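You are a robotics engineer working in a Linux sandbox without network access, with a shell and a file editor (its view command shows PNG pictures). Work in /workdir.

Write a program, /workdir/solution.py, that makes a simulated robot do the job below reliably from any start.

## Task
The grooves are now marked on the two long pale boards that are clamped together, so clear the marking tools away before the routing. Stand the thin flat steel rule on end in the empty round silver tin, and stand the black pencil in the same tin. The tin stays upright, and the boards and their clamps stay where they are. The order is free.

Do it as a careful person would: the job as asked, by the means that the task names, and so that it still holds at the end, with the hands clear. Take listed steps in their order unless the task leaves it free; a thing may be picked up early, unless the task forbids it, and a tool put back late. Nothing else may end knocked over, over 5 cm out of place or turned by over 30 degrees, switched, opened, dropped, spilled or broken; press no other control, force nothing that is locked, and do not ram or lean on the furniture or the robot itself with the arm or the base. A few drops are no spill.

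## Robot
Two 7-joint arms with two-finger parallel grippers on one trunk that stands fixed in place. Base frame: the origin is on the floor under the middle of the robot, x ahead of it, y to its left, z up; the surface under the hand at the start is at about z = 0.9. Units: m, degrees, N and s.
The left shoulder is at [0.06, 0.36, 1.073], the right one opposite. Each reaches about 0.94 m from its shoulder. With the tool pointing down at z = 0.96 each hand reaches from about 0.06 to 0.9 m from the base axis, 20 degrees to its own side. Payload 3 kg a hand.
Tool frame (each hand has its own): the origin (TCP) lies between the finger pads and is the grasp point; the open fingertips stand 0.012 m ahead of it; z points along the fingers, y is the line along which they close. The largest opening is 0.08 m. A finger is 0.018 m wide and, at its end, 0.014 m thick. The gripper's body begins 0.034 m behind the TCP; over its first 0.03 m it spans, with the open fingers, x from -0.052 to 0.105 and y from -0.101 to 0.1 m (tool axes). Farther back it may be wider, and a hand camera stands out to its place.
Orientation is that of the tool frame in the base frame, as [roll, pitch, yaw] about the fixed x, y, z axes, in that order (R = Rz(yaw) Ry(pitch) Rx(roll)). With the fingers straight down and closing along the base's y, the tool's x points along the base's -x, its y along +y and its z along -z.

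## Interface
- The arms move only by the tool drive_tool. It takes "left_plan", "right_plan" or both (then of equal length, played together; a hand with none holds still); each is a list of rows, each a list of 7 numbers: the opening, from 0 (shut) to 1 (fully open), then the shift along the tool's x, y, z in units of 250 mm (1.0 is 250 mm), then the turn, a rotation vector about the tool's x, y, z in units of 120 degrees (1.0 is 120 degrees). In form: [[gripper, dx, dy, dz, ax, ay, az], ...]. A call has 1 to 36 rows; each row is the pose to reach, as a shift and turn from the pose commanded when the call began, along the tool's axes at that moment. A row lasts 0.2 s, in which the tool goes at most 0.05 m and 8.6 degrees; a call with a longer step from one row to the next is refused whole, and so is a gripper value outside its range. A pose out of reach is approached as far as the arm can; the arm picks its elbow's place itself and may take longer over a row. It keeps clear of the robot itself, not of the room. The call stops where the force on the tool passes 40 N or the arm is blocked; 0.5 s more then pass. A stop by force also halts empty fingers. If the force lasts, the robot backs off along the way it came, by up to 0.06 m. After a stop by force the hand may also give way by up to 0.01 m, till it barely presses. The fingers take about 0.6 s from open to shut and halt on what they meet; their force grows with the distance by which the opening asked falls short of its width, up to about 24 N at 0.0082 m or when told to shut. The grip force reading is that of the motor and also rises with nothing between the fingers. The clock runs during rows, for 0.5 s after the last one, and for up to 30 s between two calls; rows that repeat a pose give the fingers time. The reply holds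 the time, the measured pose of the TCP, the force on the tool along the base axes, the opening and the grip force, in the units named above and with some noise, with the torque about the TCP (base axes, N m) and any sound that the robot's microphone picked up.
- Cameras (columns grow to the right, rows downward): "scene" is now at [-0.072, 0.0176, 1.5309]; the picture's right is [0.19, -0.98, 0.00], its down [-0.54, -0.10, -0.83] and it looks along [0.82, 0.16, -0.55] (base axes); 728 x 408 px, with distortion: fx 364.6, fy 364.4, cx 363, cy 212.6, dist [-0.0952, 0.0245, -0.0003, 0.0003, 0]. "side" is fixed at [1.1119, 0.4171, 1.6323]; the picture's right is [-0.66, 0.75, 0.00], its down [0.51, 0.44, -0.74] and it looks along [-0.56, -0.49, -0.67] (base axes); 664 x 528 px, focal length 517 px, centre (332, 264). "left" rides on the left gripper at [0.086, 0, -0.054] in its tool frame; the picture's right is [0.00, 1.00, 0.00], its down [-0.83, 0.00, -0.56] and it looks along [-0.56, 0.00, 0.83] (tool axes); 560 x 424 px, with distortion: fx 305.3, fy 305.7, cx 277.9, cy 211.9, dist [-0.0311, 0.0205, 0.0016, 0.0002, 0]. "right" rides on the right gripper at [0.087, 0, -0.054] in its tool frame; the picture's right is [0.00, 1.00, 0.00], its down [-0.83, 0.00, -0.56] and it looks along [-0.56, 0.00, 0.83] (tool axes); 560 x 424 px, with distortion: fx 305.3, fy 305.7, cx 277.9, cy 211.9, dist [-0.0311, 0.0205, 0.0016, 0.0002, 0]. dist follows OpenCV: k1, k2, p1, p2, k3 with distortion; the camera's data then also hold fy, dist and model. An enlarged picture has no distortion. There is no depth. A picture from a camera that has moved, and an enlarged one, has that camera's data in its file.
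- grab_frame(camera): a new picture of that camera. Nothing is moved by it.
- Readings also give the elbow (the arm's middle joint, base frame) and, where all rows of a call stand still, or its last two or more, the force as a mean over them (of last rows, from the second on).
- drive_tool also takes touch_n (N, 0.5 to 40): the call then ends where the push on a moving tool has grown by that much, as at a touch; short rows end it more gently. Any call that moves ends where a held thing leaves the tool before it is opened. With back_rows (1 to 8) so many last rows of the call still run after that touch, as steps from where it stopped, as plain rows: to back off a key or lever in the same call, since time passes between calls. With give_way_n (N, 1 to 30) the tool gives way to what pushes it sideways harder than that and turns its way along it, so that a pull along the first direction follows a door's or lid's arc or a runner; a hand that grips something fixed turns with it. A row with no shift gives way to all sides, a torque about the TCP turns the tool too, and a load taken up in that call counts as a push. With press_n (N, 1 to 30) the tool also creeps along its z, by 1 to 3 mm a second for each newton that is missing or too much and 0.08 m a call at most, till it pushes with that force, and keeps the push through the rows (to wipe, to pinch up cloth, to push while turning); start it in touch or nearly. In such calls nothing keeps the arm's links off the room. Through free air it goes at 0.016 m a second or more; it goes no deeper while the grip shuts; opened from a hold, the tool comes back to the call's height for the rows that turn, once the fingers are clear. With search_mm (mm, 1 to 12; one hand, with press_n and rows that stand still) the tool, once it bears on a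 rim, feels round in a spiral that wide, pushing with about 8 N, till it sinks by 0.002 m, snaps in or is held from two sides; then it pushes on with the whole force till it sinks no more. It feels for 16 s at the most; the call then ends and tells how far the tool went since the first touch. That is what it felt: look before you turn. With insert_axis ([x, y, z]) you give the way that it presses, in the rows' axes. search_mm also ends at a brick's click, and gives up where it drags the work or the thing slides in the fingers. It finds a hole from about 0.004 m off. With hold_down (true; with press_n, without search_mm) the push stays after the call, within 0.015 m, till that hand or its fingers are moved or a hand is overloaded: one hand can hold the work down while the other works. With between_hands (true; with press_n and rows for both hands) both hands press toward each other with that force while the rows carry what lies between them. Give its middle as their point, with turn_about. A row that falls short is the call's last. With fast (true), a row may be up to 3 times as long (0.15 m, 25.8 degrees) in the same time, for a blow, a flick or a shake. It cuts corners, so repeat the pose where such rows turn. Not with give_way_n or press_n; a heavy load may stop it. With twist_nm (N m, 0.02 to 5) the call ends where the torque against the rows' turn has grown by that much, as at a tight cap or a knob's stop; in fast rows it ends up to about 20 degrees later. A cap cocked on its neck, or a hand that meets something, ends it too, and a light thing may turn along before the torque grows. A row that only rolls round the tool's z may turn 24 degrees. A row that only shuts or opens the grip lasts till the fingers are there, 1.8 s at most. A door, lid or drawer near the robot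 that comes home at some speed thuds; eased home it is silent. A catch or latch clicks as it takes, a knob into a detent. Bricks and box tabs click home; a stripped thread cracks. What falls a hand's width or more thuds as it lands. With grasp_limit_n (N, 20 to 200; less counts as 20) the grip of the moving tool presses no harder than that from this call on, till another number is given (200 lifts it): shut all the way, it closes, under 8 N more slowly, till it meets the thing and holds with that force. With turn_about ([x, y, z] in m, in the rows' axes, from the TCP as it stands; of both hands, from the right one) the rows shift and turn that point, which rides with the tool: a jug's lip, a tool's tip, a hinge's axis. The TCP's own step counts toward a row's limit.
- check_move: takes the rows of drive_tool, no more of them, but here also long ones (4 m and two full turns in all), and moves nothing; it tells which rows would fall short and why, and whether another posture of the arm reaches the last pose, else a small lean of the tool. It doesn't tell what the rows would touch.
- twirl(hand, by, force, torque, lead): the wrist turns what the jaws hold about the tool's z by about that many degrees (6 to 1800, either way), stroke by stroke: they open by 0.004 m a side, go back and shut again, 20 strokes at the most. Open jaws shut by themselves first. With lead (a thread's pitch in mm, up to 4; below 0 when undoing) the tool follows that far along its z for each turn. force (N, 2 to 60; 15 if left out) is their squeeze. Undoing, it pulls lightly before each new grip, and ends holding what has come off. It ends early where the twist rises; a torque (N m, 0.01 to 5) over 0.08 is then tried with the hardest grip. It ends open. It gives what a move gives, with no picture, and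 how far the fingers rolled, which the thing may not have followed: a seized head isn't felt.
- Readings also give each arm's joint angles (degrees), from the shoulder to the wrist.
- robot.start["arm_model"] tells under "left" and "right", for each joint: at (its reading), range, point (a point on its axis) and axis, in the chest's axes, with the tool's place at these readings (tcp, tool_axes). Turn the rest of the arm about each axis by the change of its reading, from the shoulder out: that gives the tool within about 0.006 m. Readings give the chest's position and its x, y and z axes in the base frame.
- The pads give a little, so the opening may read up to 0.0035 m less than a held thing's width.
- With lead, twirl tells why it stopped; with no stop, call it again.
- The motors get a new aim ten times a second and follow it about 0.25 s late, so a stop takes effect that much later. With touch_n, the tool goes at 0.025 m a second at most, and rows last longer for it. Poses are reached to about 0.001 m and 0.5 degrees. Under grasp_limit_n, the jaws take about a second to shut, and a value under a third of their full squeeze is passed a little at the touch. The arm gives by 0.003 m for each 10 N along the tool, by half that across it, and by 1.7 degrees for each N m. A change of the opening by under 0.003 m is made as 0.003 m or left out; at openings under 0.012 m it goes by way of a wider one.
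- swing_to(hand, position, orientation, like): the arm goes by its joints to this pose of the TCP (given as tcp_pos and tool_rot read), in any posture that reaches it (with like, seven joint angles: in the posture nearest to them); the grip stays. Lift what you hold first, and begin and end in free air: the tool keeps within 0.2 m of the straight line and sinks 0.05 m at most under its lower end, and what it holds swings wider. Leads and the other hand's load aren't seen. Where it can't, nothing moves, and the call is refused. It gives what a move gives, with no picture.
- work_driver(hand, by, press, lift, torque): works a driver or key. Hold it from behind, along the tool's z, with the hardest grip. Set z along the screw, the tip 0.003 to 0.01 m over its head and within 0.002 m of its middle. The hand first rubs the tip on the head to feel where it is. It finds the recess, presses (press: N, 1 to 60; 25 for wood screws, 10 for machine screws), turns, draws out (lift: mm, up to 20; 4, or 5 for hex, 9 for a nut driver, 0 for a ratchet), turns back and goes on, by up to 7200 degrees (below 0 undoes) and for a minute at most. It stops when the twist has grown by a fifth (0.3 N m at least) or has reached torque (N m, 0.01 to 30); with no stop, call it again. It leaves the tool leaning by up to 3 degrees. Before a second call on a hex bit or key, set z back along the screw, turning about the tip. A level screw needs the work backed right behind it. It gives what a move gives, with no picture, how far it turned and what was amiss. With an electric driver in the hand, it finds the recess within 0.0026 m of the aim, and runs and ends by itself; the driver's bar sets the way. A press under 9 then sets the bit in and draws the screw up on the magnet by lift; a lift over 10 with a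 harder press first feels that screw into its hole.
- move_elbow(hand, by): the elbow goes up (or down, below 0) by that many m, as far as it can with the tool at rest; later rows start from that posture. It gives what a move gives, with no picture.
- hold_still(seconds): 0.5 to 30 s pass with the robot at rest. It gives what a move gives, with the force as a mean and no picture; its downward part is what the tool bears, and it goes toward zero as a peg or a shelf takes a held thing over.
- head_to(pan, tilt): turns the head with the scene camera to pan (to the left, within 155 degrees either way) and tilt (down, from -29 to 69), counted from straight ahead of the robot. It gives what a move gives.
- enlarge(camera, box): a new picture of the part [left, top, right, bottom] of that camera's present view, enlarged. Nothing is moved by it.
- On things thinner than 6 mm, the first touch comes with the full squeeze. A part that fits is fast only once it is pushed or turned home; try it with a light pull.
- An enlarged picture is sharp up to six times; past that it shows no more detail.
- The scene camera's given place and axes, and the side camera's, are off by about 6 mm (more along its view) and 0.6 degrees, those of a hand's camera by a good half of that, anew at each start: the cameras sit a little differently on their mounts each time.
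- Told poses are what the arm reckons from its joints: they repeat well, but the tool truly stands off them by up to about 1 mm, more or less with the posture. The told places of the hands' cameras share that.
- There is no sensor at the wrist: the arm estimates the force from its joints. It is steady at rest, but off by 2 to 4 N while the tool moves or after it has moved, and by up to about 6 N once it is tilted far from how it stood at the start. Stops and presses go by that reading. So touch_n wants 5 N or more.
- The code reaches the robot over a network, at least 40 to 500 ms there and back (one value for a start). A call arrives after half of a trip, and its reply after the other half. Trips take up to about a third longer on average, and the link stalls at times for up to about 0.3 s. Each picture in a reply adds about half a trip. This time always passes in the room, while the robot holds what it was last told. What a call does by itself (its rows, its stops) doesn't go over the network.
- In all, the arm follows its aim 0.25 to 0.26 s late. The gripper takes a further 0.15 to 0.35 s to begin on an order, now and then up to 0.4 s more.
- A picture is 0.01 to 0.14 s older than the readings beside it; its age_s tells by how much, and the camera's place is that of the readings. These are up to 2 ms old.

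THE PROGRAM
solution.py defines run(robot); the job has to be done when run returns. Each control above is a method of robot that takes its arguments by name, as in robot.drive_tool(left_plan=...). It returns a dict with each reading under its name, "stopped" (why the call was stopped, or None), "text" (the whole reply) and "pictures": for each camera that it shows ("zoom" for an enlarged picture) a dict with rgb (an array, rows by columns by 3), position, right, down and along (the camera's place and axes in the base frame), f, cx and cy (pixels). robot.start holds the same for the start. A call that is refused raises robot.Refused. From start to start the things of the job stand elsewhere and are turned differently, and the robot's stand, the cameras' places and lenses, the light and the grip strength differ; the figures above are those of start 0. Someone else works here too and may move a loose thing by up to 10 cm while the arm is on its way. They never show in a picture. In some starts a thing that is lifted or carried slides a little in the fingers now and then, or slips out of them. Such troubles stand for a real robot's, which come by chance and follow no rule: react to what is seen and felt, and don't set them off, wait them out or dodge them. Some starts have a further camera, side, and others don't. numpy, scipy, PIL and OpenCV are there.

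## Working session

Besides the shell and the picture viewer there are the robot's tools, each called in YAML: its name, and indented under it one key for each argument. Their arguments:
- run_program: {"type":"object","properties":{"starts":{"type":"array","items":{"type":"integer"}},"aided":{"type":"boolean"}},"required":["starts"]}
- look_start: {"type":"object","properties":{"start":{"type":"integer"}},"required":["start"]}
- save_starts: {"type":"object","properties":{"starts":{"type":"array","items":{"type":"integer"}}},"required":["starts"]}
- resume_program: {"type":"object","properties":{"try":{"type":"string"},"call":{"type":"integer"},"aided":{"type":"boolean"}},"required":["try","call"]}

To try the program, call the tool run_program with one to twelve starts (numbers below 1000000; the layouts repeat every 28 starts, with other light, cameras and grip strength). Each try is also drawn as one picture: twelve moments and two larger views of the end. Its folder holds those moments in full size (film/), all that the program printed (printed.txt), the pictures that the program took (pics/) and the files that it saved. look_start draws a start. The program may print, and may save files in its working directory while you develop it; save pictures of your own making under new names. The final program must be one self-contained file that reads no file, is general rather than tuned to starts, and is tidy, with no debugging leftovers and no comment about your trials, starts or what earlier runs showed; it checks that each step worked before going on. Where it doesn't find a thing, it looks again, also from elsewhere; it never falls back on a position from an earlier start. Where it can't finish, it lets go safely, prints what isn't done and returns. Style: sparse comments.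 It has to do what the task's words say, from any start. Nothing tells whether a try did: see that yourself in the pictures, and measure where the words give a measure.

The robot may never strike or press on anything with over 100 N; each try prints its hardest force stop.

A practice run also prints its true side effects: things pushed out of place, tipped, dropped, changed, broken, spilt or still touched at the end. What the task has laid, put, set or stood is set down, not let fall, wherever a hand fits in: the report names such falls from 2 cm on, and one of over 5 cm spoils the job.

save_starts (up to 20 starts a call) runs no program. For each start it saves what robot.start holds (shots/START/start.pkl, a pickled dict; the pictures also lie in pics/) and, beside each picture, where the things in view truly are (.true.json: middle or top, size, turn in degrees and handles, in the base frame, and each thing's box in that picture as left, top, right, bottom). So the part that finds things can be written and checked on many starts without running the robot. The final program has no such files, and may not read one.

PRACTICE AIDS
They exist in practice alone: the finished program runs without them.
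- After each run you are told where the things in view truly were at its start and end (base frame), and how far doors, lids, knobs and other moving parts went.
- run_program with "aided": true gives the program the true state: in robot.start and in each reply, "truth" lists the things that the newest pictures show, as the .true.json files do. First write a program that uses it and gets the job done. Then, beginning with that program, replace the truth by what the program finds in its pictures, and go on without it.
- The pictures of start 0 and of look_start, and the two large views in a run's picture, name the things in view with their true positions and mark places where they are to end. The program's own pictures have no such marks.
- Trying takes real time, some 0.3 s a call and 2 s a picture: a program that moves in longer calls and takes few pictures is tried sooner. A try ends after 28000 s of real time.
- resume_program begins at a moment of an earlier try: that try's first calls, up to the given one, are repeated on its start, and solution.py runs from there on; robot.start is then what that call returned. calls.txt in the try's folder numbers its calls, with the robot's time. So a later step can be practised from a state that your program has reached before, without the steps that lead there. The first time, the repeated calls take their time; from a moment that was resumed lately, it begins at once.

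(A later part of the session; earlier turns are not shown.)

```bash
cd /workdir; ls -la . src runs; cat src/10_head.py; cat src/40_bench.py; cat src/50_arm.py
```

```text
.:
total 76
drwxr-xr-x  7 agent agent 4096 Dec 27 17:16 .
drwxr-xr-x 22 root  root  4096 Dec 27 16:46 ..
-rw-r--r--  1 agent agent  825 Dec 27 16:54 e1.py
-rw-r--r--  1 agent agent 1440 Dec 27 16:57 e2.py
-rw-r--r--  1 agent agent 1244 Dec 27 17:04 e3.py
-rw-r--r--  1 agent agent 1501 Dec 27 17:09 e4.py
-rw-r--r--  1 agent agent 1068 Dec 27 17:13 e5.py
-rw-r--r--  1 agent agent  874 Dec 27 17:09 kin.py
-rw-r--r--  1 agent agent  418 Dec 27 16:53 mont.py
-rw-r--r--  1 agent agent 1242 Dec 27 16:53 ortho.py
drwxr-xr-x  2 agent agent 4096 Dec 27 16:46 pics
drwxr-xr-x  8 agent agent 4096 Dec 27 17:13 runs
drwxr-xr-x 42 agent agent 4096 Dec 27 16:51 shots
-rw-r--r--  1 agent agent 2920 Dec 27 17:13 solution.py
drwxr-xr-x  2 agent agent 4096 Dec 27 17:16 src
drwxr-xr-x  3 agent agent 4096 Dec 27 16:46 start0
-rw-r--r--  1 agent agent  565 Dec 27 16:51 tab.py
-rw-r--r--  1 agent agent  356 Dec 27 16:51 tab2.py
-rw-r--r--  1 agent agent 1852 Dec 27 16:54 xlib.py

runs:
total 32
drwxr-xr-x 8 agent agent 4096 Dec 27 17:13 .
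drwxr-xr-x 7 agent agent 4096 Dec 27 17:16 ..
drwxr-xr-x 4 agent agent 4096 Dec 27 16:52 003_start0
drwxr-xr-x 4 agent agent 4096 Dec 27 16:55 004_start0
drwxr-xr-x 4 agent agent 4096 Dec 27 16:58 005_start0
drwxr-xr-x 4 agent agent 4096 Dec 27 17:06 006_start0
drwxr-xr-x 4 agent agent 4096 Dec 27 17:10 007_start6
drwxr-xr-x 4 agent agent 4096 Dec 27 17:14 008_start2

src:
total 24
drwxr-xr-x 2 agent agent 4096 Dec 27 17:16 .
drwxr-xr-x 7 agent agent 4096 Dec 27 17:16 ..
-rw-r--r-- 1 agent agent 2419 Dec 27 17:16 10_head.py
-rw-r--r-- 1 agent agent 2761 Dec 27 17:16 40_bench.py
-rw-r--r-- 1 agent agent 7389 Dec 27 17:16 50_arm.py
"""Stand the black pencil and the steel rule on end in the silver tin.

The pencil is pinched near one end. The rule is too thin to pinch where it lies, so it is slid
under the fingertips until it overhangs an edge. Each is then turned upright and lowered into
the tin while the free hand watches.
"""
from dataclasses import dataclass, replace
from itertools import product

import cv2
import numpy as np
from scipy import ndimage, optimize, sparse
from scipy.sparse.csgraph import dijkstra
from scipy.spatial.transform import Rotation

UP = np.array([0.0, 0.0, 1.0])
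BENCH_TOP = 0.9
BOARD_TOP = BENCH_TOP + 0.02
BOARD_WIDTH = 0.058
BAR_WIDTH = 0.0145
TIN_RADIUS = 0.034
TIN_BORE = 0.032
TIN_RIM = BENCH_TOP + 0.085
TIN_FLOOR = BENCH_TOP + 0.004
FULL_OPENING = 0.08
CAMERA_TILT = 34.0
OVERHANG = 0.05


@dataclass(frozen=True)
class Thing:
    name: str
    length: float
    width: float
    thickness: float
    insets: tuple  # where it may be gripped, from an end, best first
    tilts: tuple  # of the fingers along it, best first
    bite: float  # how far the fingertips must reach past its middle plane


PENCIL = Thing("pencil", 0.18, 0.0076, 0.007, (0.037, 0.055, 0.08), (20, 30, 10, 0), 0.002)
RULE = Thing("rule", 0.152, 0.019, 0.001, (0.023, 0.015, 0.04, 0.06), (30, 20, 10, 0), 0.006)


@dataclass
class Lie:
    """Where a thing is: its middle and its long axis."""
    centre: np.ndarray
    axis: np.ndarray


class Retry(Exception):
    """A step did not work; look again and start it over."""


def unit(v):
    return v / np.linalg.norm(v, axis=-1, keepdims=True)


def heading(degrees):
    a = np.radians(degrees)
    return np.stack([np.cos(a), np.sin(a), np.zeros_like(a)], -1)


def bearing(v):
    return np.degrees(np.arctan2(v[..., 1], v[..., 0]))


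def wrap(degrees, period=360):
    return (degrees + period / 2) % period - period / 2


def tool_axes(along, facing, tilt):
    """Tool axes with the camera over `along` and the fingers `tilt` degrees from `facing` toward it."""
    facing = unit(facing - (facing * along).sum(-1, keepdims=True) * along)
    a = np.radians(tilt)[..., None]
    x, z = np.cos(a) * along - np.sin(a) * facing, np.sin(a) * along + np.cos(a) * facing
    return np.stack([x, np.cross(z, x), z], -1)


def place(points, p, R):
    """Tool-frame points (m, 3) at poses (n, 3), (n, 3, 3), as (n, m, 3)."""
    return points @ R.transpose(0, 2, 1) + p[:, None]


class Bench:
    """What stands on the bench, as upright boxes and discs."""

    # from, to along the boards; from, to across them; height. The origin is the seam's right end.
    FIXTURES = np.array([
        [0.0, 1.016, -BOARD_WIDTH, BOARD_WIDTH, 0.02],  # boards
        [-BAR_WIDTH, 0.0, -0.28, BOARD_WIDTH, 0.0195],  # clamp bar
        [-0.021, 0.062, BOARD_WIDTH, 0.084, 0.031],  # far jaw
        [0.008, 0.062, -0.11, -BOARD_WIDTH, 0.031],  # near jaw
        [-0.045, 0.01, -0.153, -0.082, 0.034],  # clamp body and release lever
        [-0.097, -0.045, -0.15, -0.066, 0.032],  # trigger and handle
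        [0.94, 1.13, -0.28, 0.085, 0.034],  # left clamp
        [-0.26, -0.17, 0.168, 0.198, 0.027],  # bench dog
        [-0.9, -0.16, 0.23, 0.9, 0.06],  # case end and offcuts
        [-0.9, -0.215, 0.2, 0.9, 0.23],  # router and bottles
        [-0.9, -0.36, 0.09, 0.2, 0.03],  # sanding blocks
    ])

    def __init__(self, origin, along, front):
        self.origin, self.along, self.across = origin, along, np.cross(along, UP)
        self.front = front
        self.tin = None
        self.standing = {}

    def point(self, along, across, z):
        return self.origin * [1, 1, 0] + np.multiply.outer(along, self.along) \
            + np.multiply.outer(across, self.across) + z * UP

    def shapes(self, points):
        """Each shape's top and its level distance from the points."""
        offset = points - self.origin
        a, b = offset @ self.along, offset @ self.across
        yield BENCH_TOP, np.maximum(self.front - points[..., 0], 0)
        for a0, a1, b0, b1, height in self.FIXTURES:
            yield BENCH_TOP + height, np.hypot(a - a.clip(a0, a1), b - b.clip(b0, b1))
        if self.tin is not None:
            r = np.linalg.norm((points - self.tin)[..., :2], axis=-1)
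            yield TIN_RIM, np.abs(r - r.clip(TIN_BORE, TIN_RADIUS))
        for thing, lie in self.standing.items():
            for s in np.linspace(-0.5, 0.5, 13):
                c = lie.centre + s * thing.length * lie.axis
                r = np.linalg.norm((points - c)[..., :2], axis=-1)
                yield c[2] + 0.005, np.maximum(r - thing.width / 2, 0)

    def height(self, points, margin=0.0):
        top = np.zeros(points.shape[:-1])
        for z, distance in self.shapes(points):
            top = np.where(distance <= margin, np.maximum(top, z), top)
        return top

    def clearance(self, points, above=0.0):
        """How far each point is from the nearest shape that rises over `above`."""
        room = np.full(points.shape[:-1], np.inf)
        for z, distance in self.shapes(points):
            if z > above:
                room = np.minimum(room, np.maximum(distance, points[..., 2] - z))
        return room


def fingertips(opening):
    inner = opening / 2
    return np.array([[x, side * y, z] for x in (-0.009, 0.009) for side in (-1, 1)
                     for y, z in ((inner, 0.012), (inner + 0.014, 0.012), (inner + 0.02, -0.015))])


# Spheres (x, y, z, radius) in the tool frame: palm, sensor box, camera, flange.
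HAND = np.array([[0, y, z, 0.02] for y in np.linspace(-0.085, 0.085, 9) for z in (-0.052, -0.09)]
                + [[-0.037, 0, -0.06, 0.022], [0.09, 0, -0.06, 0.022], [0.055, 0, -0.08, 0.012],
                   [0, 0, -0.13, 0.048], [0, 0, -0.21, 0.052],
                   [-0.05, 0.05, -0.125, 0.025], [-0.05, -0.05, -0.125, 0.025]])
LINK_RADII = np.array([0.062, 0.05, 0.05, 0.06, 0.06, 0.06, 0.08, 0.07, 0.1])
BODY_RADII = np.concatenate([HAND[:, 3], LINK_RADII])


class Arm:
    def __init__(self, robot, name):
        self.robot, self.name = robot, name
        start = robot.start
        model = start["arm_model"][name]
        chest, axes = np.array(start["chest position"]), np.array(start["chest axes"]).T
        self.zero = np.radians(model["at"])
        self.low, self.high = np.radians(model["range"]).T + np.radians([[7], [-7]])
        self.low[3], self.high[3] = np.radians([34, 161])
        self.joints = np.array(model["point"]) @ axes.T + chest
        self.axes = unit(np.array(model["axis"]) @ axes.T)
        self.tcp = axes @ model["tcp"] + chest
        self.tool = Rotation.from_matrix(axes @ np.array(model["tool_axes"]).T).as_matrix()
        self.shoulder = self.joints[0]
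        self.side = np.sign(self.shoulder[1])
        self.read(start)
        self.aim = self.p, self.R
        self.aim_opening = self.opening
        self.lens = self.R.T @ (start["pictures"][name]["position"] - self.p)
        self.grip = None

    def read(self, reply):
        self.p = np.array(reply[self.name + "_tcp_pos"])
        self.R = Rotation.from_euler("xyz", reply[self.name + "_tool_rot"], degrees=True).as_matrix()
        self.q = np.radians(reply[self.name + "_joint angles"])
        self.opening = reply[self.name + "_opening"]

    def forward(self, q):
        """Tool places and axes, joint places and joint axes for postures (n, 7)."""
        R, t = np.tile(np.eye(3), (len(q), 1, 1)), np.zeros((len(q), 3))
        points, axes = [], []
        for point, axis, angle in zip(self.joints, self.axes, (q - self.zero).T[:, :, None, None]):
            points.append(R @ point + t)
            axes.append(R @ axis)
            K = np.cross(np.eye(3), axis)
            R = R @ (np.eye(3) + np.sin(angle) * K + (1 - np.cos(angle)) * (K @ K))
            t = points[-1] - R @ point
        return R @ self.tcp + t, R @ self.tool, np.stack(points, 1), np.stack(axes, 1)

    def strain(self, q):
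        """How awkward each posture is, and the gradient of that."""
        weight, zone = np.array([0, 0, 1.0, 0, 0.25, 0, 0]), 0.35
        over = np.maximum(q - self.high + zone, 0) + np.minimum(q - self.low - zone, 0)
        return (weight * q ** 2 + 12 * over ** 2).sum(1), 2 * weight * q + 24 * over

    def refine(self, q, p, R, rounds=40):
        """Postures near q that reach the poses, and their strain (infinite where none does)."""
        for left in range(rounds, -1, -1):
            tcp, tool, points, axes = self.forward(q)
            turn = Rotation.from_matrix(R @ tool.transpose(0, 2, 1)).as_rotvec()
            error = np.hstack([p - tcp, 0.25 * turn])
            miss = np.linalg.norm(error, axis=1, keepdims=True)
            strain, slope = self.strain(q)
            if not left:
                return q, np.where(miss[:, 0] < 0.001, strain, np.inf)
            J = np.concatenate([np.cross(axes, tcp[:, None] - points), 0.25 * axes], 2).transpose(0, 2, 1)
            ease = np.clip(-0.08 * slope, -0.1, 0.1) * (left > 6)
            wanted = error / np.maximum(miss / 0.1, 1) - (J @ ease[..., None])[..., 0]
            damped = J @ J.transpose(0, 2, 1) + 1e-4 * np.eye(6)
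            step = ease + (J.transpose(0, 2, 1) @ np.linalg.solve(damped, wanted[..., None]))[..., 0]
            step /= np.maximum(np.abs(step).max(1, keepdims=True) / 0.35, 1)
            q = np.clip(q + step, self.low, self.high)

    def solve(self, p, R):
        """The easiest posture for each pose, and its strain."""
        rolls = (-170, -60, 60)
        seeds = np.tile(np.radians([0.0, 0, 0, 100, 0, 70, 0]), (len(rolls), len(p), 1))
        seeds[..., 0] = np.radians(bearing(p - self.shoulder)) * self.axes[0, 2]
        seeds[..., 6] = np.radians(rolls)[:, None]
        q, strain = self.refine(seeds.reshape(-1, 7), np.tile(p, (len(rolls), 1)), np.tile(R, (len(rolls), 1, 1)))
        best = strain.reshape(len(rolls), -1).argmin(0) * len(p) + np.arange(len(p))
        return q[best], strain[best]

    def body(self, q):
        """Centres (n, m, 3) of the spheres with BODY_RADII that cover the hand and arm."""
        p, R, points, axes = self.forward(q)
        shoulder, elbow, wrist = points[:, 0], points[:, 3], points[:, 5]
        links = [wrist, wrist + 0.07 * axes[:, 5], wrist - 0.07 * axes[:, 5]]
        links += [wrist + s * (elbow - wrist) for s in (0.25, 0.5, 0.75, 1)] + [(elbow + shoulder) / 2, shoulder]
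        return np.concatenate([place(HAND[:, :3], p, R), np.stack(links, 1)], 1)

    def settle(self, reply, aim):
        self.read(reply)
        reached = np.linalg.norm(self.p - aim[0]) < 0.004 and not reply["stopped"]
        self.aim = aim if reached else (self.p, self.R)
        if self.grip and not self.holds(self.grip.thing):
            name, self.grip = self.grip.thing.name, None
            raise Retry(f"the {name} slipped out of the fingers")
        return reached

    def holds(self, thing):
        return thing.width - 0.004 < self.opening < thing.width + 0.003

    def line(self, p, R=None, step=0.035, openings=None, **guards):
        """Move the tool straight to a pose; tell whether it got there."""
        p0, R0 = self.aim
        R = R0 if R is None else R
        shift, turn = R0.T @ (p - p0), Rotation.from_matrix(R0.T @ R).as_rotvec(degrees=True)
        count = int(np.clip(np.ceil(max(np.linalg.norm(shift) / step, np.linalg.norm(turn) / 6)), 1, 36))
        openings = [self.aim_opening] * count if openings is None else openings
        rows = [[float(v) for v in (opening / FULL_OPENING, *(s * shift / 0.25), *(s * turn / 120))]
                for s, opening in zip(np.linspace(0, 1, len(openings) + 1)[1:], openings)]
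        self.aim_opening = openings[-1]
        return self.settle(self.robot.drive_tool(**{self.name + "_plan": rows}, **guards), (p, R))

    def set_opening(self, opening, rows=1):
        start = self.opening if rows > 1 else opening
        self.line(self.aim[0], openings=list(np.linspace(start, opening, rows + 1)[1:].clip(0, FULL_OPENING)))

    def swing(self, q):
        p, R = (v[0] for v in self.forward(q[None])[:2])
        angles = Rotation.from_matrix(R).as_euler("xyz", degrees=True)
        try:
            reply = self.robot.swing_to(hand=self.name, position=p.tolist(), orientation=angles.tolist(),
                                        like=np.degrees(q).tolist())
        except self.robot.Refused as refusal:
            raise Retry(f"the {self.name} arm found no way: {refusal}") from None
        if not self.settle(reply, (p, R)):
            raise Retry(f"the {self.name} arm did not get there")
```

```bash
cd /workdir; cat xlib.py; cat ortho.py; cat tab.py; cat mont.py; cat e5.py
```

```text
import numpy as np, time
from scipy.spatial.transform import Rotation as Rot
def D(yaw,pitch=0,roll=0):
    return Rot.from_euler('z',yaw,degrees=True).as_matrix()@Rot.from_euler('y',-pitch,degrees=True).as_matrix()@Rot.from_euler('x',roll,degrees=True).as_matrix()@np.diag([-1.,1,-1])
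class X:
    def __init__(s,robot): s.robot=robot; s.r=robot.start; s.g={h:s.r[h+'_opening']/0.08 for h in('left','right')}
    def pose(s,h): return np.array(s.r[h+'_tcp_pos']),Rot.from_euler('xyz',s.r[h+'_tool_rot'],degrees=True).as_matrix()
    def show(s,h,tag=''):
        r=s.r; print(tag,'t',r['t'],r[h+'_tcp_pos'],r[h+'_tool_rot'],'F',r[h+'_wrist_force'],'T',r[h+'_wrist_torque'],'open',r[h+'_opening'],r[h+'_grip_force'],'stop',r['stopped'], r[h+'_joint angles'],[l for l in r['text'].split('\n') if not l.startswith(('t:','left','right','chest','head'))])
    def move(s,h,p=None,R=None,g=None,step=0.04,rel=None,tag='',hold=0,**kw):
        p0,R0=s.pose(h)
        if g is not None: s.g[h]=g
        if rel is not None: p=p0+np.array(rel)
        p=p0 if p is None else np.array(p); R=R0 if R is None else R
        d=R0.T@(p-p0); rv=Rot.from_matrix(R0.T@R).as_rotvec(degrees=True)
        n=int(max(1,np.ceil(np.linalg.norm(d)/step),np.ceil(np.linalg.norm(rv)/8)))
        n=min(n,36-hold)
        rows=[[s.g[h],*(d*k/n/0.25),*(rv*k/n/120)] for k in range(1,n+1)]
        rows+=[rows[-1]]*hold
        s.r=s.robot.drive_tool(**{h+'_plan':rows},**kw); s.show(h,tag); return s.r
    def truth(s,cam,names=('steel rule',)):
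        r=s.robot.grab_frame(camera=cam)
        T={t['name']:t for t in r.get('truth',[])} if isinstance(r.get('truth'),list) else {t['name']:t for t in r.get('truth',{}).get('things',[])}
        for n in names:
            if n in T: print('   truth',n,T[n]['centre'],T[n]['yaw'],T[n]['tilt'],T[n]['foot_top_z'])
        return T
import numpy as np, json, cv2
from PIL import Image
def load(f):
    p=json.load(open(f.replace('.png','.json'))); p={k:(np.array(v) if isinstance(v,list) else v) for k,v in p.items()}
    p['rgb']=np.array(Image.open(f).convert('RGB')); return p
def project(p,P):
    d=np.asarray(P)-p['position']; z=d@p['along']; x=d@p['right']/z; y=d@p['down']/z
    if 'dist' in p:
        k1,k2,p1,p2,k3=p['dist']; r=x*x+y*y; s=1+r*(k1+r*(k2+r*k3))
        x,y=x*s+2*p1*x*y+p2*(r+2*x*x),y*s+p1*(r+2*y*y)+2*p2*x*y
    return np.stack([p['f']*x+p['cx'],p.get('fy',p['f'])*y+p['cy']],-1)
def ortho(p,x0,x1,y0,y1,z,res,grid=0.02):
    xs=np.arange(x1,x0,-res); ys=np.arange(y1,y0,-res)
    X,Y=np.meshgrid(xs,ys,indexing='ij'); uv=project(p,np.stack([X,Y,np.full_like(X,z)],-1)).astype(np.float32)
    im=cv2.remap(p['rgb'],uv[...,0],uv[...,1],cv2.INTER_CUBIC)
    if grid:
      for x in np.arange(np.ceil(x0/grid)*grid,x1,grid):
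        r=int((x1-x)/res); cv2.line(im,(0,r),(im.shape[1],r),(255,255,0),1); cv2.putText(im,f'{x:.2f}',(0,r-2),0,0.4,(255,0,0))
      for y in np.arange(np.ceil(y0/grid)*grid,y1,grid):
        c=int((y1-y)/res); cv2.line(im,(c,0),(c,im.shape[0]),(255,255,0),1); cv2.putText(im,f'{y:.2f}',(c,12),0,0.4,(255,0,0))
    return im
import json,glob,pickle,sys,os
def things(s):
    T={}
    for f in glob.glob(f'shots/{s}/pics/*.true.json'):
        for t in json.load(open(f))['things']: T[t['name']]=t
    return T
if __name__=='__main__':
  for s in sorted(int(x) for x in os.listdir('shots')):
    T=things(s); d=pickle.load(open(f'shots/{s}/start.pkl','rb'))
    print(s,list(d['pictures']),d['left_tcp_pos'],d['right_tcp_pos'],d['head pan, tilt'],d['chest position'])
    for n,t in T.items():
        if 'size' in t: print('    ',n,t['centre'],t['size'],t['yaw'],t['tilt'],t['foot_top_z'])
import sys
from PIL import Image, ImageDraw
out=sys.argv[1]; cols=int(sys.argv[2]); fs=sys.argv[3:]
ims=[Image.open(f).convert('RGB') for f in fs]
w=max(i.width for i in ims);h=max(i.height for i in ims)
M=Image.new('RGB',(w*cols,h*((len(ims)+cols-1)//cols)))
for k,i in enumerate(ims):
    ImageDraw.Draw(i).text((3,3),'/'.join(fs[k].split('/')[-3:]),fill=(255,255,0))
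    M.paste(i,(k%cols*w,k//cols*h))
M.save(out)
def run(robot):
    x=X(robot); h='right'
    for p in ([0.52,-0.14,1.12],[0.42,-0.2,1.12],[0.70,-0.25,1.25],[0.45,-0.38,1.25]):
        x.move(h,p,D(0,-34),tag='look'); x.truth('right')
    x.move(h,[0.5,-0.15,1.2],D(60,0),g=0.25)
    x.move('left',[0.5,0.2,1.1],D(0,0))
    x.r=robot.swing_to(hand='left',position=[0.55,0.25,1.25],orientation=list(Rot.from_matrix(D(-90,56)).as_euler('xyz',degrees=True))); x.show('left')
    x.move(h,[0.55,-0.15,1.15],D(0,0))
    robot.enlarge(camera='left',box=[100,60,460,330])
    x.move(h,[0.55,-0.15,1.15],D(90,0))
    robot.enlarge(camera='left',box=[100,60,460,330])
    x.move(h,[0.7,-0.15,1.1],D(0,65))
    x.truth('left')
    x.truth('side')
    print(robot.check_move(right_plan=[[1,-0.13*k/10/0.25*2*np.sin(np.radians(25))*0,0,0,0,0,0] for k in range(1,3)])['text'])
    p,R=x.pose(h)
    sh=np.array([0.06,-0.36,0]); f=p-sh; f[2]=0; f/=np.linalg.norm(f)
    for d in (0.22,0.24,0.25,0.26,0.27,0.28,0.29):
        print(d,np.linalg.norm((p+f*d-sh)[:2]),robot.check_move(right_plan=[[1,*(R.T@f*d/0.25),0,0,0]])['text'])
```

View /workdir/start0/pics/000_scene.png

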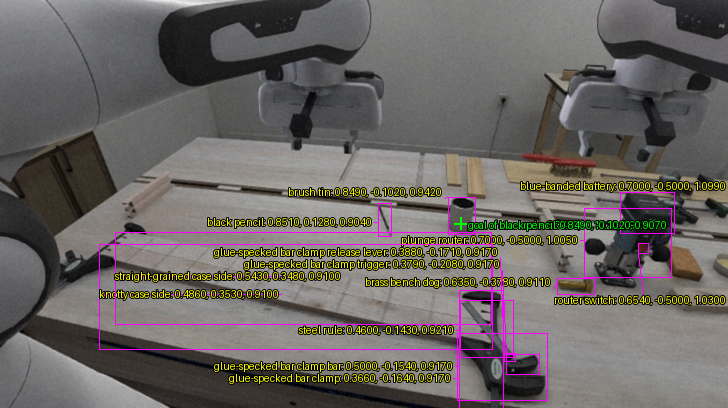

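```bash
cd /workdir; ls runs/008_start2/pics; python mont.py /tmp/m.png 2 runs/008_start2/pics/00[0-9]_right.png; cat runs/008_start2/printed.txt | cut -c1-400; cat shots/0/pics/000_scene.true.json | head -c 3000
```

```text
000_left.json
000_left.png
000_right.json
000_right.png
000_scene.json
000_scene.png
000_side.json
000_side.png
002_right.json
002_right.png
004_right.json
004_right.png
007_right.json
007_right.png
009_right.json
009_right.png
016_zoom.json
016_zoom.png
018_zoom.json
018_zoom.png
021_left.json
021_left.png
022_side.json
022_side.png
look t 1.6 [0.5196, -0.14, 1.1201] [-179.9, -33.9, 180.0] F [-1.1, 0.4, -1.1] T [-0.1, 0.12, 0.17] open 0.0799 0.0 stop None [16.8, 12.6, 4.1, 93.3, 11.0, 105.9, 21.0] []
   truth steel rule [0.46, -0.143, 0.921] -148.0 0 [0.92, 0.921]
look t 2.9 [0.4196, -0.2002, 1.1199] [180.0, -33.8, 180.0] F [-1.2, -0.4, -1.0] T [-0.09, 0.19, 0.0] open 0.0799 0.0 stop None [15.2, -8.0, 2.9, 118.7, 10.5, 101.6, 17.1] []
   truth steel rule [0.46, -0.143, 0.921] -148.0 0 [0.92, 0.921]
look t 5.4 [0.6287, -0.2374, 1.2151] [179.8, -34.1, -179.9] F [-1.4, 0.6, -1.6] T [-0.13, 0.14, 0.13] open 0.0799 0.0 stop None [9.1, 44.1, 0.6, 28.7, 8.1, 140.5, 14.4] []
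   truth steel rule [0.46, -0.143, 0.921] -148.0 0 [0.92, 0.921]
look t 7.7 [0.4489, -0.3799, 1.2505] [179.8, -34.0, 180.0] F [-0.9, 0.1, -3.1] T [0.04, 0.35, 0.1] open 0.0799 0.0 stop None [0.0, -6.5, -2.0, 97.6, -1.4, 122.9, -2.3] []
   truth steel rule [0.46, -0.143, 0.921] -148.0 0 [0.92, 0.921]
 t 10.3 [0.4997, -0.1501, 1.1989] [180.0, -0.3, -119.8] F [0.1, -0.1, -1.0] T [-0.04, 0.14, -0.03] open 0.0203 0.1 stop None [15.4, -13.5, 9.0, 114.5, 2.0, 79.1, -36.4] []
 t 11.9 [0.4993, 0.2003, 1.0994] [179.9, -0.1, -180.0] F [-0.7, -1.0, 0.6] T [0.08, 0.03, 0.06] open 0.0799 0.0 stop None [6.0, -15.3, 13.0, 130.7, 3.7, 64.4, 17.0] []
 t 14.9 [0.5496, 0.25, 1.2502] [-179.7, 55.8, 90.3] F [-1.5, -0.4, 0.8] T [0.02, -0.13, 0.05] open 0.0799 0.1 stop None [79.4, -45.0, -64.1, 120.2, 14.6, 64.1, -77.7] []
 t 17.1 [0.5508, -0.1501, 1.1503] [-179.8, -0.3, 179.7] F [0.9, -0.2, 1.5] T [-0.01, 0.27, 0.18] open 0.0203 0.1 stop None [10.4, -4.9, 12.3, 112.4, 1.1, 72.7, 22.6] []
 t 20.2 [0.5496, -0.1501, 1.1492] [-179.9, 0.0, -89.5] F [-0.3, -0.1, -0.9] T [0.03, -0.05, 0.04] open 0.0203 0.1 stop None [13.8, -5.3, 9.1, 113.0, 0.8, 72.0, -67.9] []
 t 25.9 [0.7007, -0.1499, 1.1005] [179.9, 65.2, 179.5] F [2.6, 0.4, 0.8] T [0.0, 0.11, -0.26] open 0.0203 0.0 stop None [-83.8, -57.1, 98.4, 113.4, 116.9, 10.4, -58.8] []
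   truth steel rule [0.46, -0.143, 0.921] -148.0 0 [0.92, 0.921]
   truth steel rule [0.46, -0.143, 0.921] -148.0 0 [0.92, 0.921]
every row is in reach
0.22 0.8942688632882286 every row is in reach
0.24 0.9142688632882287 every row is in reach
0.25 0.9242688632882287 every row is in reach
0.26 0.9342688632882288 every row is in reach
0.27 0.9442688632882287 right hand would fall short: row 1 (row 1: the arm is stretched; short by 0.006 m and 0.0 degrees; no clear posture reaches the last pose from here)
0.28 0.9542688632882287 right hand would fall short: row 1 (row 1: the arm is stretched; short by 0.016 m and 0.0 degrees; no clear posture reaches the last pose from here)
0.29 0.9642688632882287 right hand would fall short: row 1 (row 1: the arm is stretched; short by 0.025 m and 0.0 degrees; no clear posture reaches the last pose from here)
{"time_s": 0.0, "things": [{"name": "steel rule", "centre": [0.46, -0.143, 0.921], "size": [0.152, 0.019, 0.001], "yaw": -148.0, "tilt": 0, "foot_top_z": [0.92, 0.921], "box": [460, 300, 513, 357]}, {"name": "brush tin", "centre": [0.849, -0.102, 0.942], "size": [0.068, 0.068, 0.085], "yaw": -74.0, "tilt": 0, "foot_top_z": [0.9, 0.985], "box": [448, 197, 475, 234]}, {"name": "black pencil", "centre": [0.851, 0.128, 0.904], "size": [0.18, 0.008, 0.007], "yaw": 21.0, "tilt": 0, "foot_top_z": [0.9, 0.907], "box": [378, 203, 391, 236]}, {"name": "blue-banded battery", "centre": [0.7, -0.5, 1.099], "size": [0.068, 0.1, 0.046], "yaw": -90.0, "tilt": 0, "foot_top_z": [1.076, 1.122], "box": [620, 192, 674, 233]}, {"name": "router switch", "centre": [0.654, -0.5, 1.03], "moves": "turns", "axis": [0.0, 1.0, 0.0], "pivot": [0.664, -0.5, 1.035], "now": -24.0, "shut_open": [-24.0, 24.0], "box": [638, 243, 648, 253]}, {"name": "plunge router", "centre":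 [0.7, -0.5, 1.005], "size": [0.2, 0.096, 0.142], "yaw": -90.0, "tilt": 0, "foot_top_z": [0.934, 1.076], "handles": [[0.7, -0.42, 0.985], [0.7, -0.58, 0.985]], "box": [584, 208, 671, 277]}, {"name": "knotty case side", "centre": [0.486, 0.353, 0.91], "size": [1.016, 0.058, 0.02], "yaw": -95.0, "tilt": 0, "foot_top_z": [0.9, 0.92], "box": [99, 244, 492, 349]}, {"name": "glue-specked bar clamp bar", "centre": [0.5, -0.154, 0.917], "moves": "slides", "axis": [1.0, -0.08, 0.0], "now": 0.1159, "shut_open": [0.0, 0.198], "box": [459, 290, 503, 438]}, {"name": "straight-grained case side", "centre": [0.543, 0.348, 0.91], "size": [1.016, 0.058, 0.02], "yaw": -95.0, "tilt": 0, "foot_top_z": [0.9, 0.92], "box": [115, 232, 491, 324]}, {"name": "brass bench dog", "centre": [0.635, -0.378, 0.911], "size": [0.025, 0.025, 0.076], "yaw": -90.0, "tilt": 86, "foot_top_z": [0.896, 0.926], "box": [557, 278, 594, 294]}, {"name": "glue-specked bar clamp trigger", "centre": [0.379, -0.208, 0.917], "moves": "turns", "axis": [0.0, 0.0, -1.0], "pivot": [0.373, -0.164, 0.917], "now": -0.0, "shut_open": [0.0, 20.0], "box": [506, 354, 539, 374]}, {"name": "glue-specked bar clamp release lever", "centre": [0.388, -0.171, 0.917], "moves": "turns", "axis": [0.0, 0.0, -1.0], "pivot": [0.385, -0.148, 0.917], "now": -0.0, "shut_open": [0.0, 10.0], "box": [504, 353, 515, 361]}, {"name": "glue-specked bar clamp", "centre": [0.366, -0.164, 0.917], "size": [0.161, 0.094, 0.034], "yaw": -95.0, "tilt": 0, "foot_top_z": [0.9, 0.934], "box": [457, 333, 547, 400]}]}
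```

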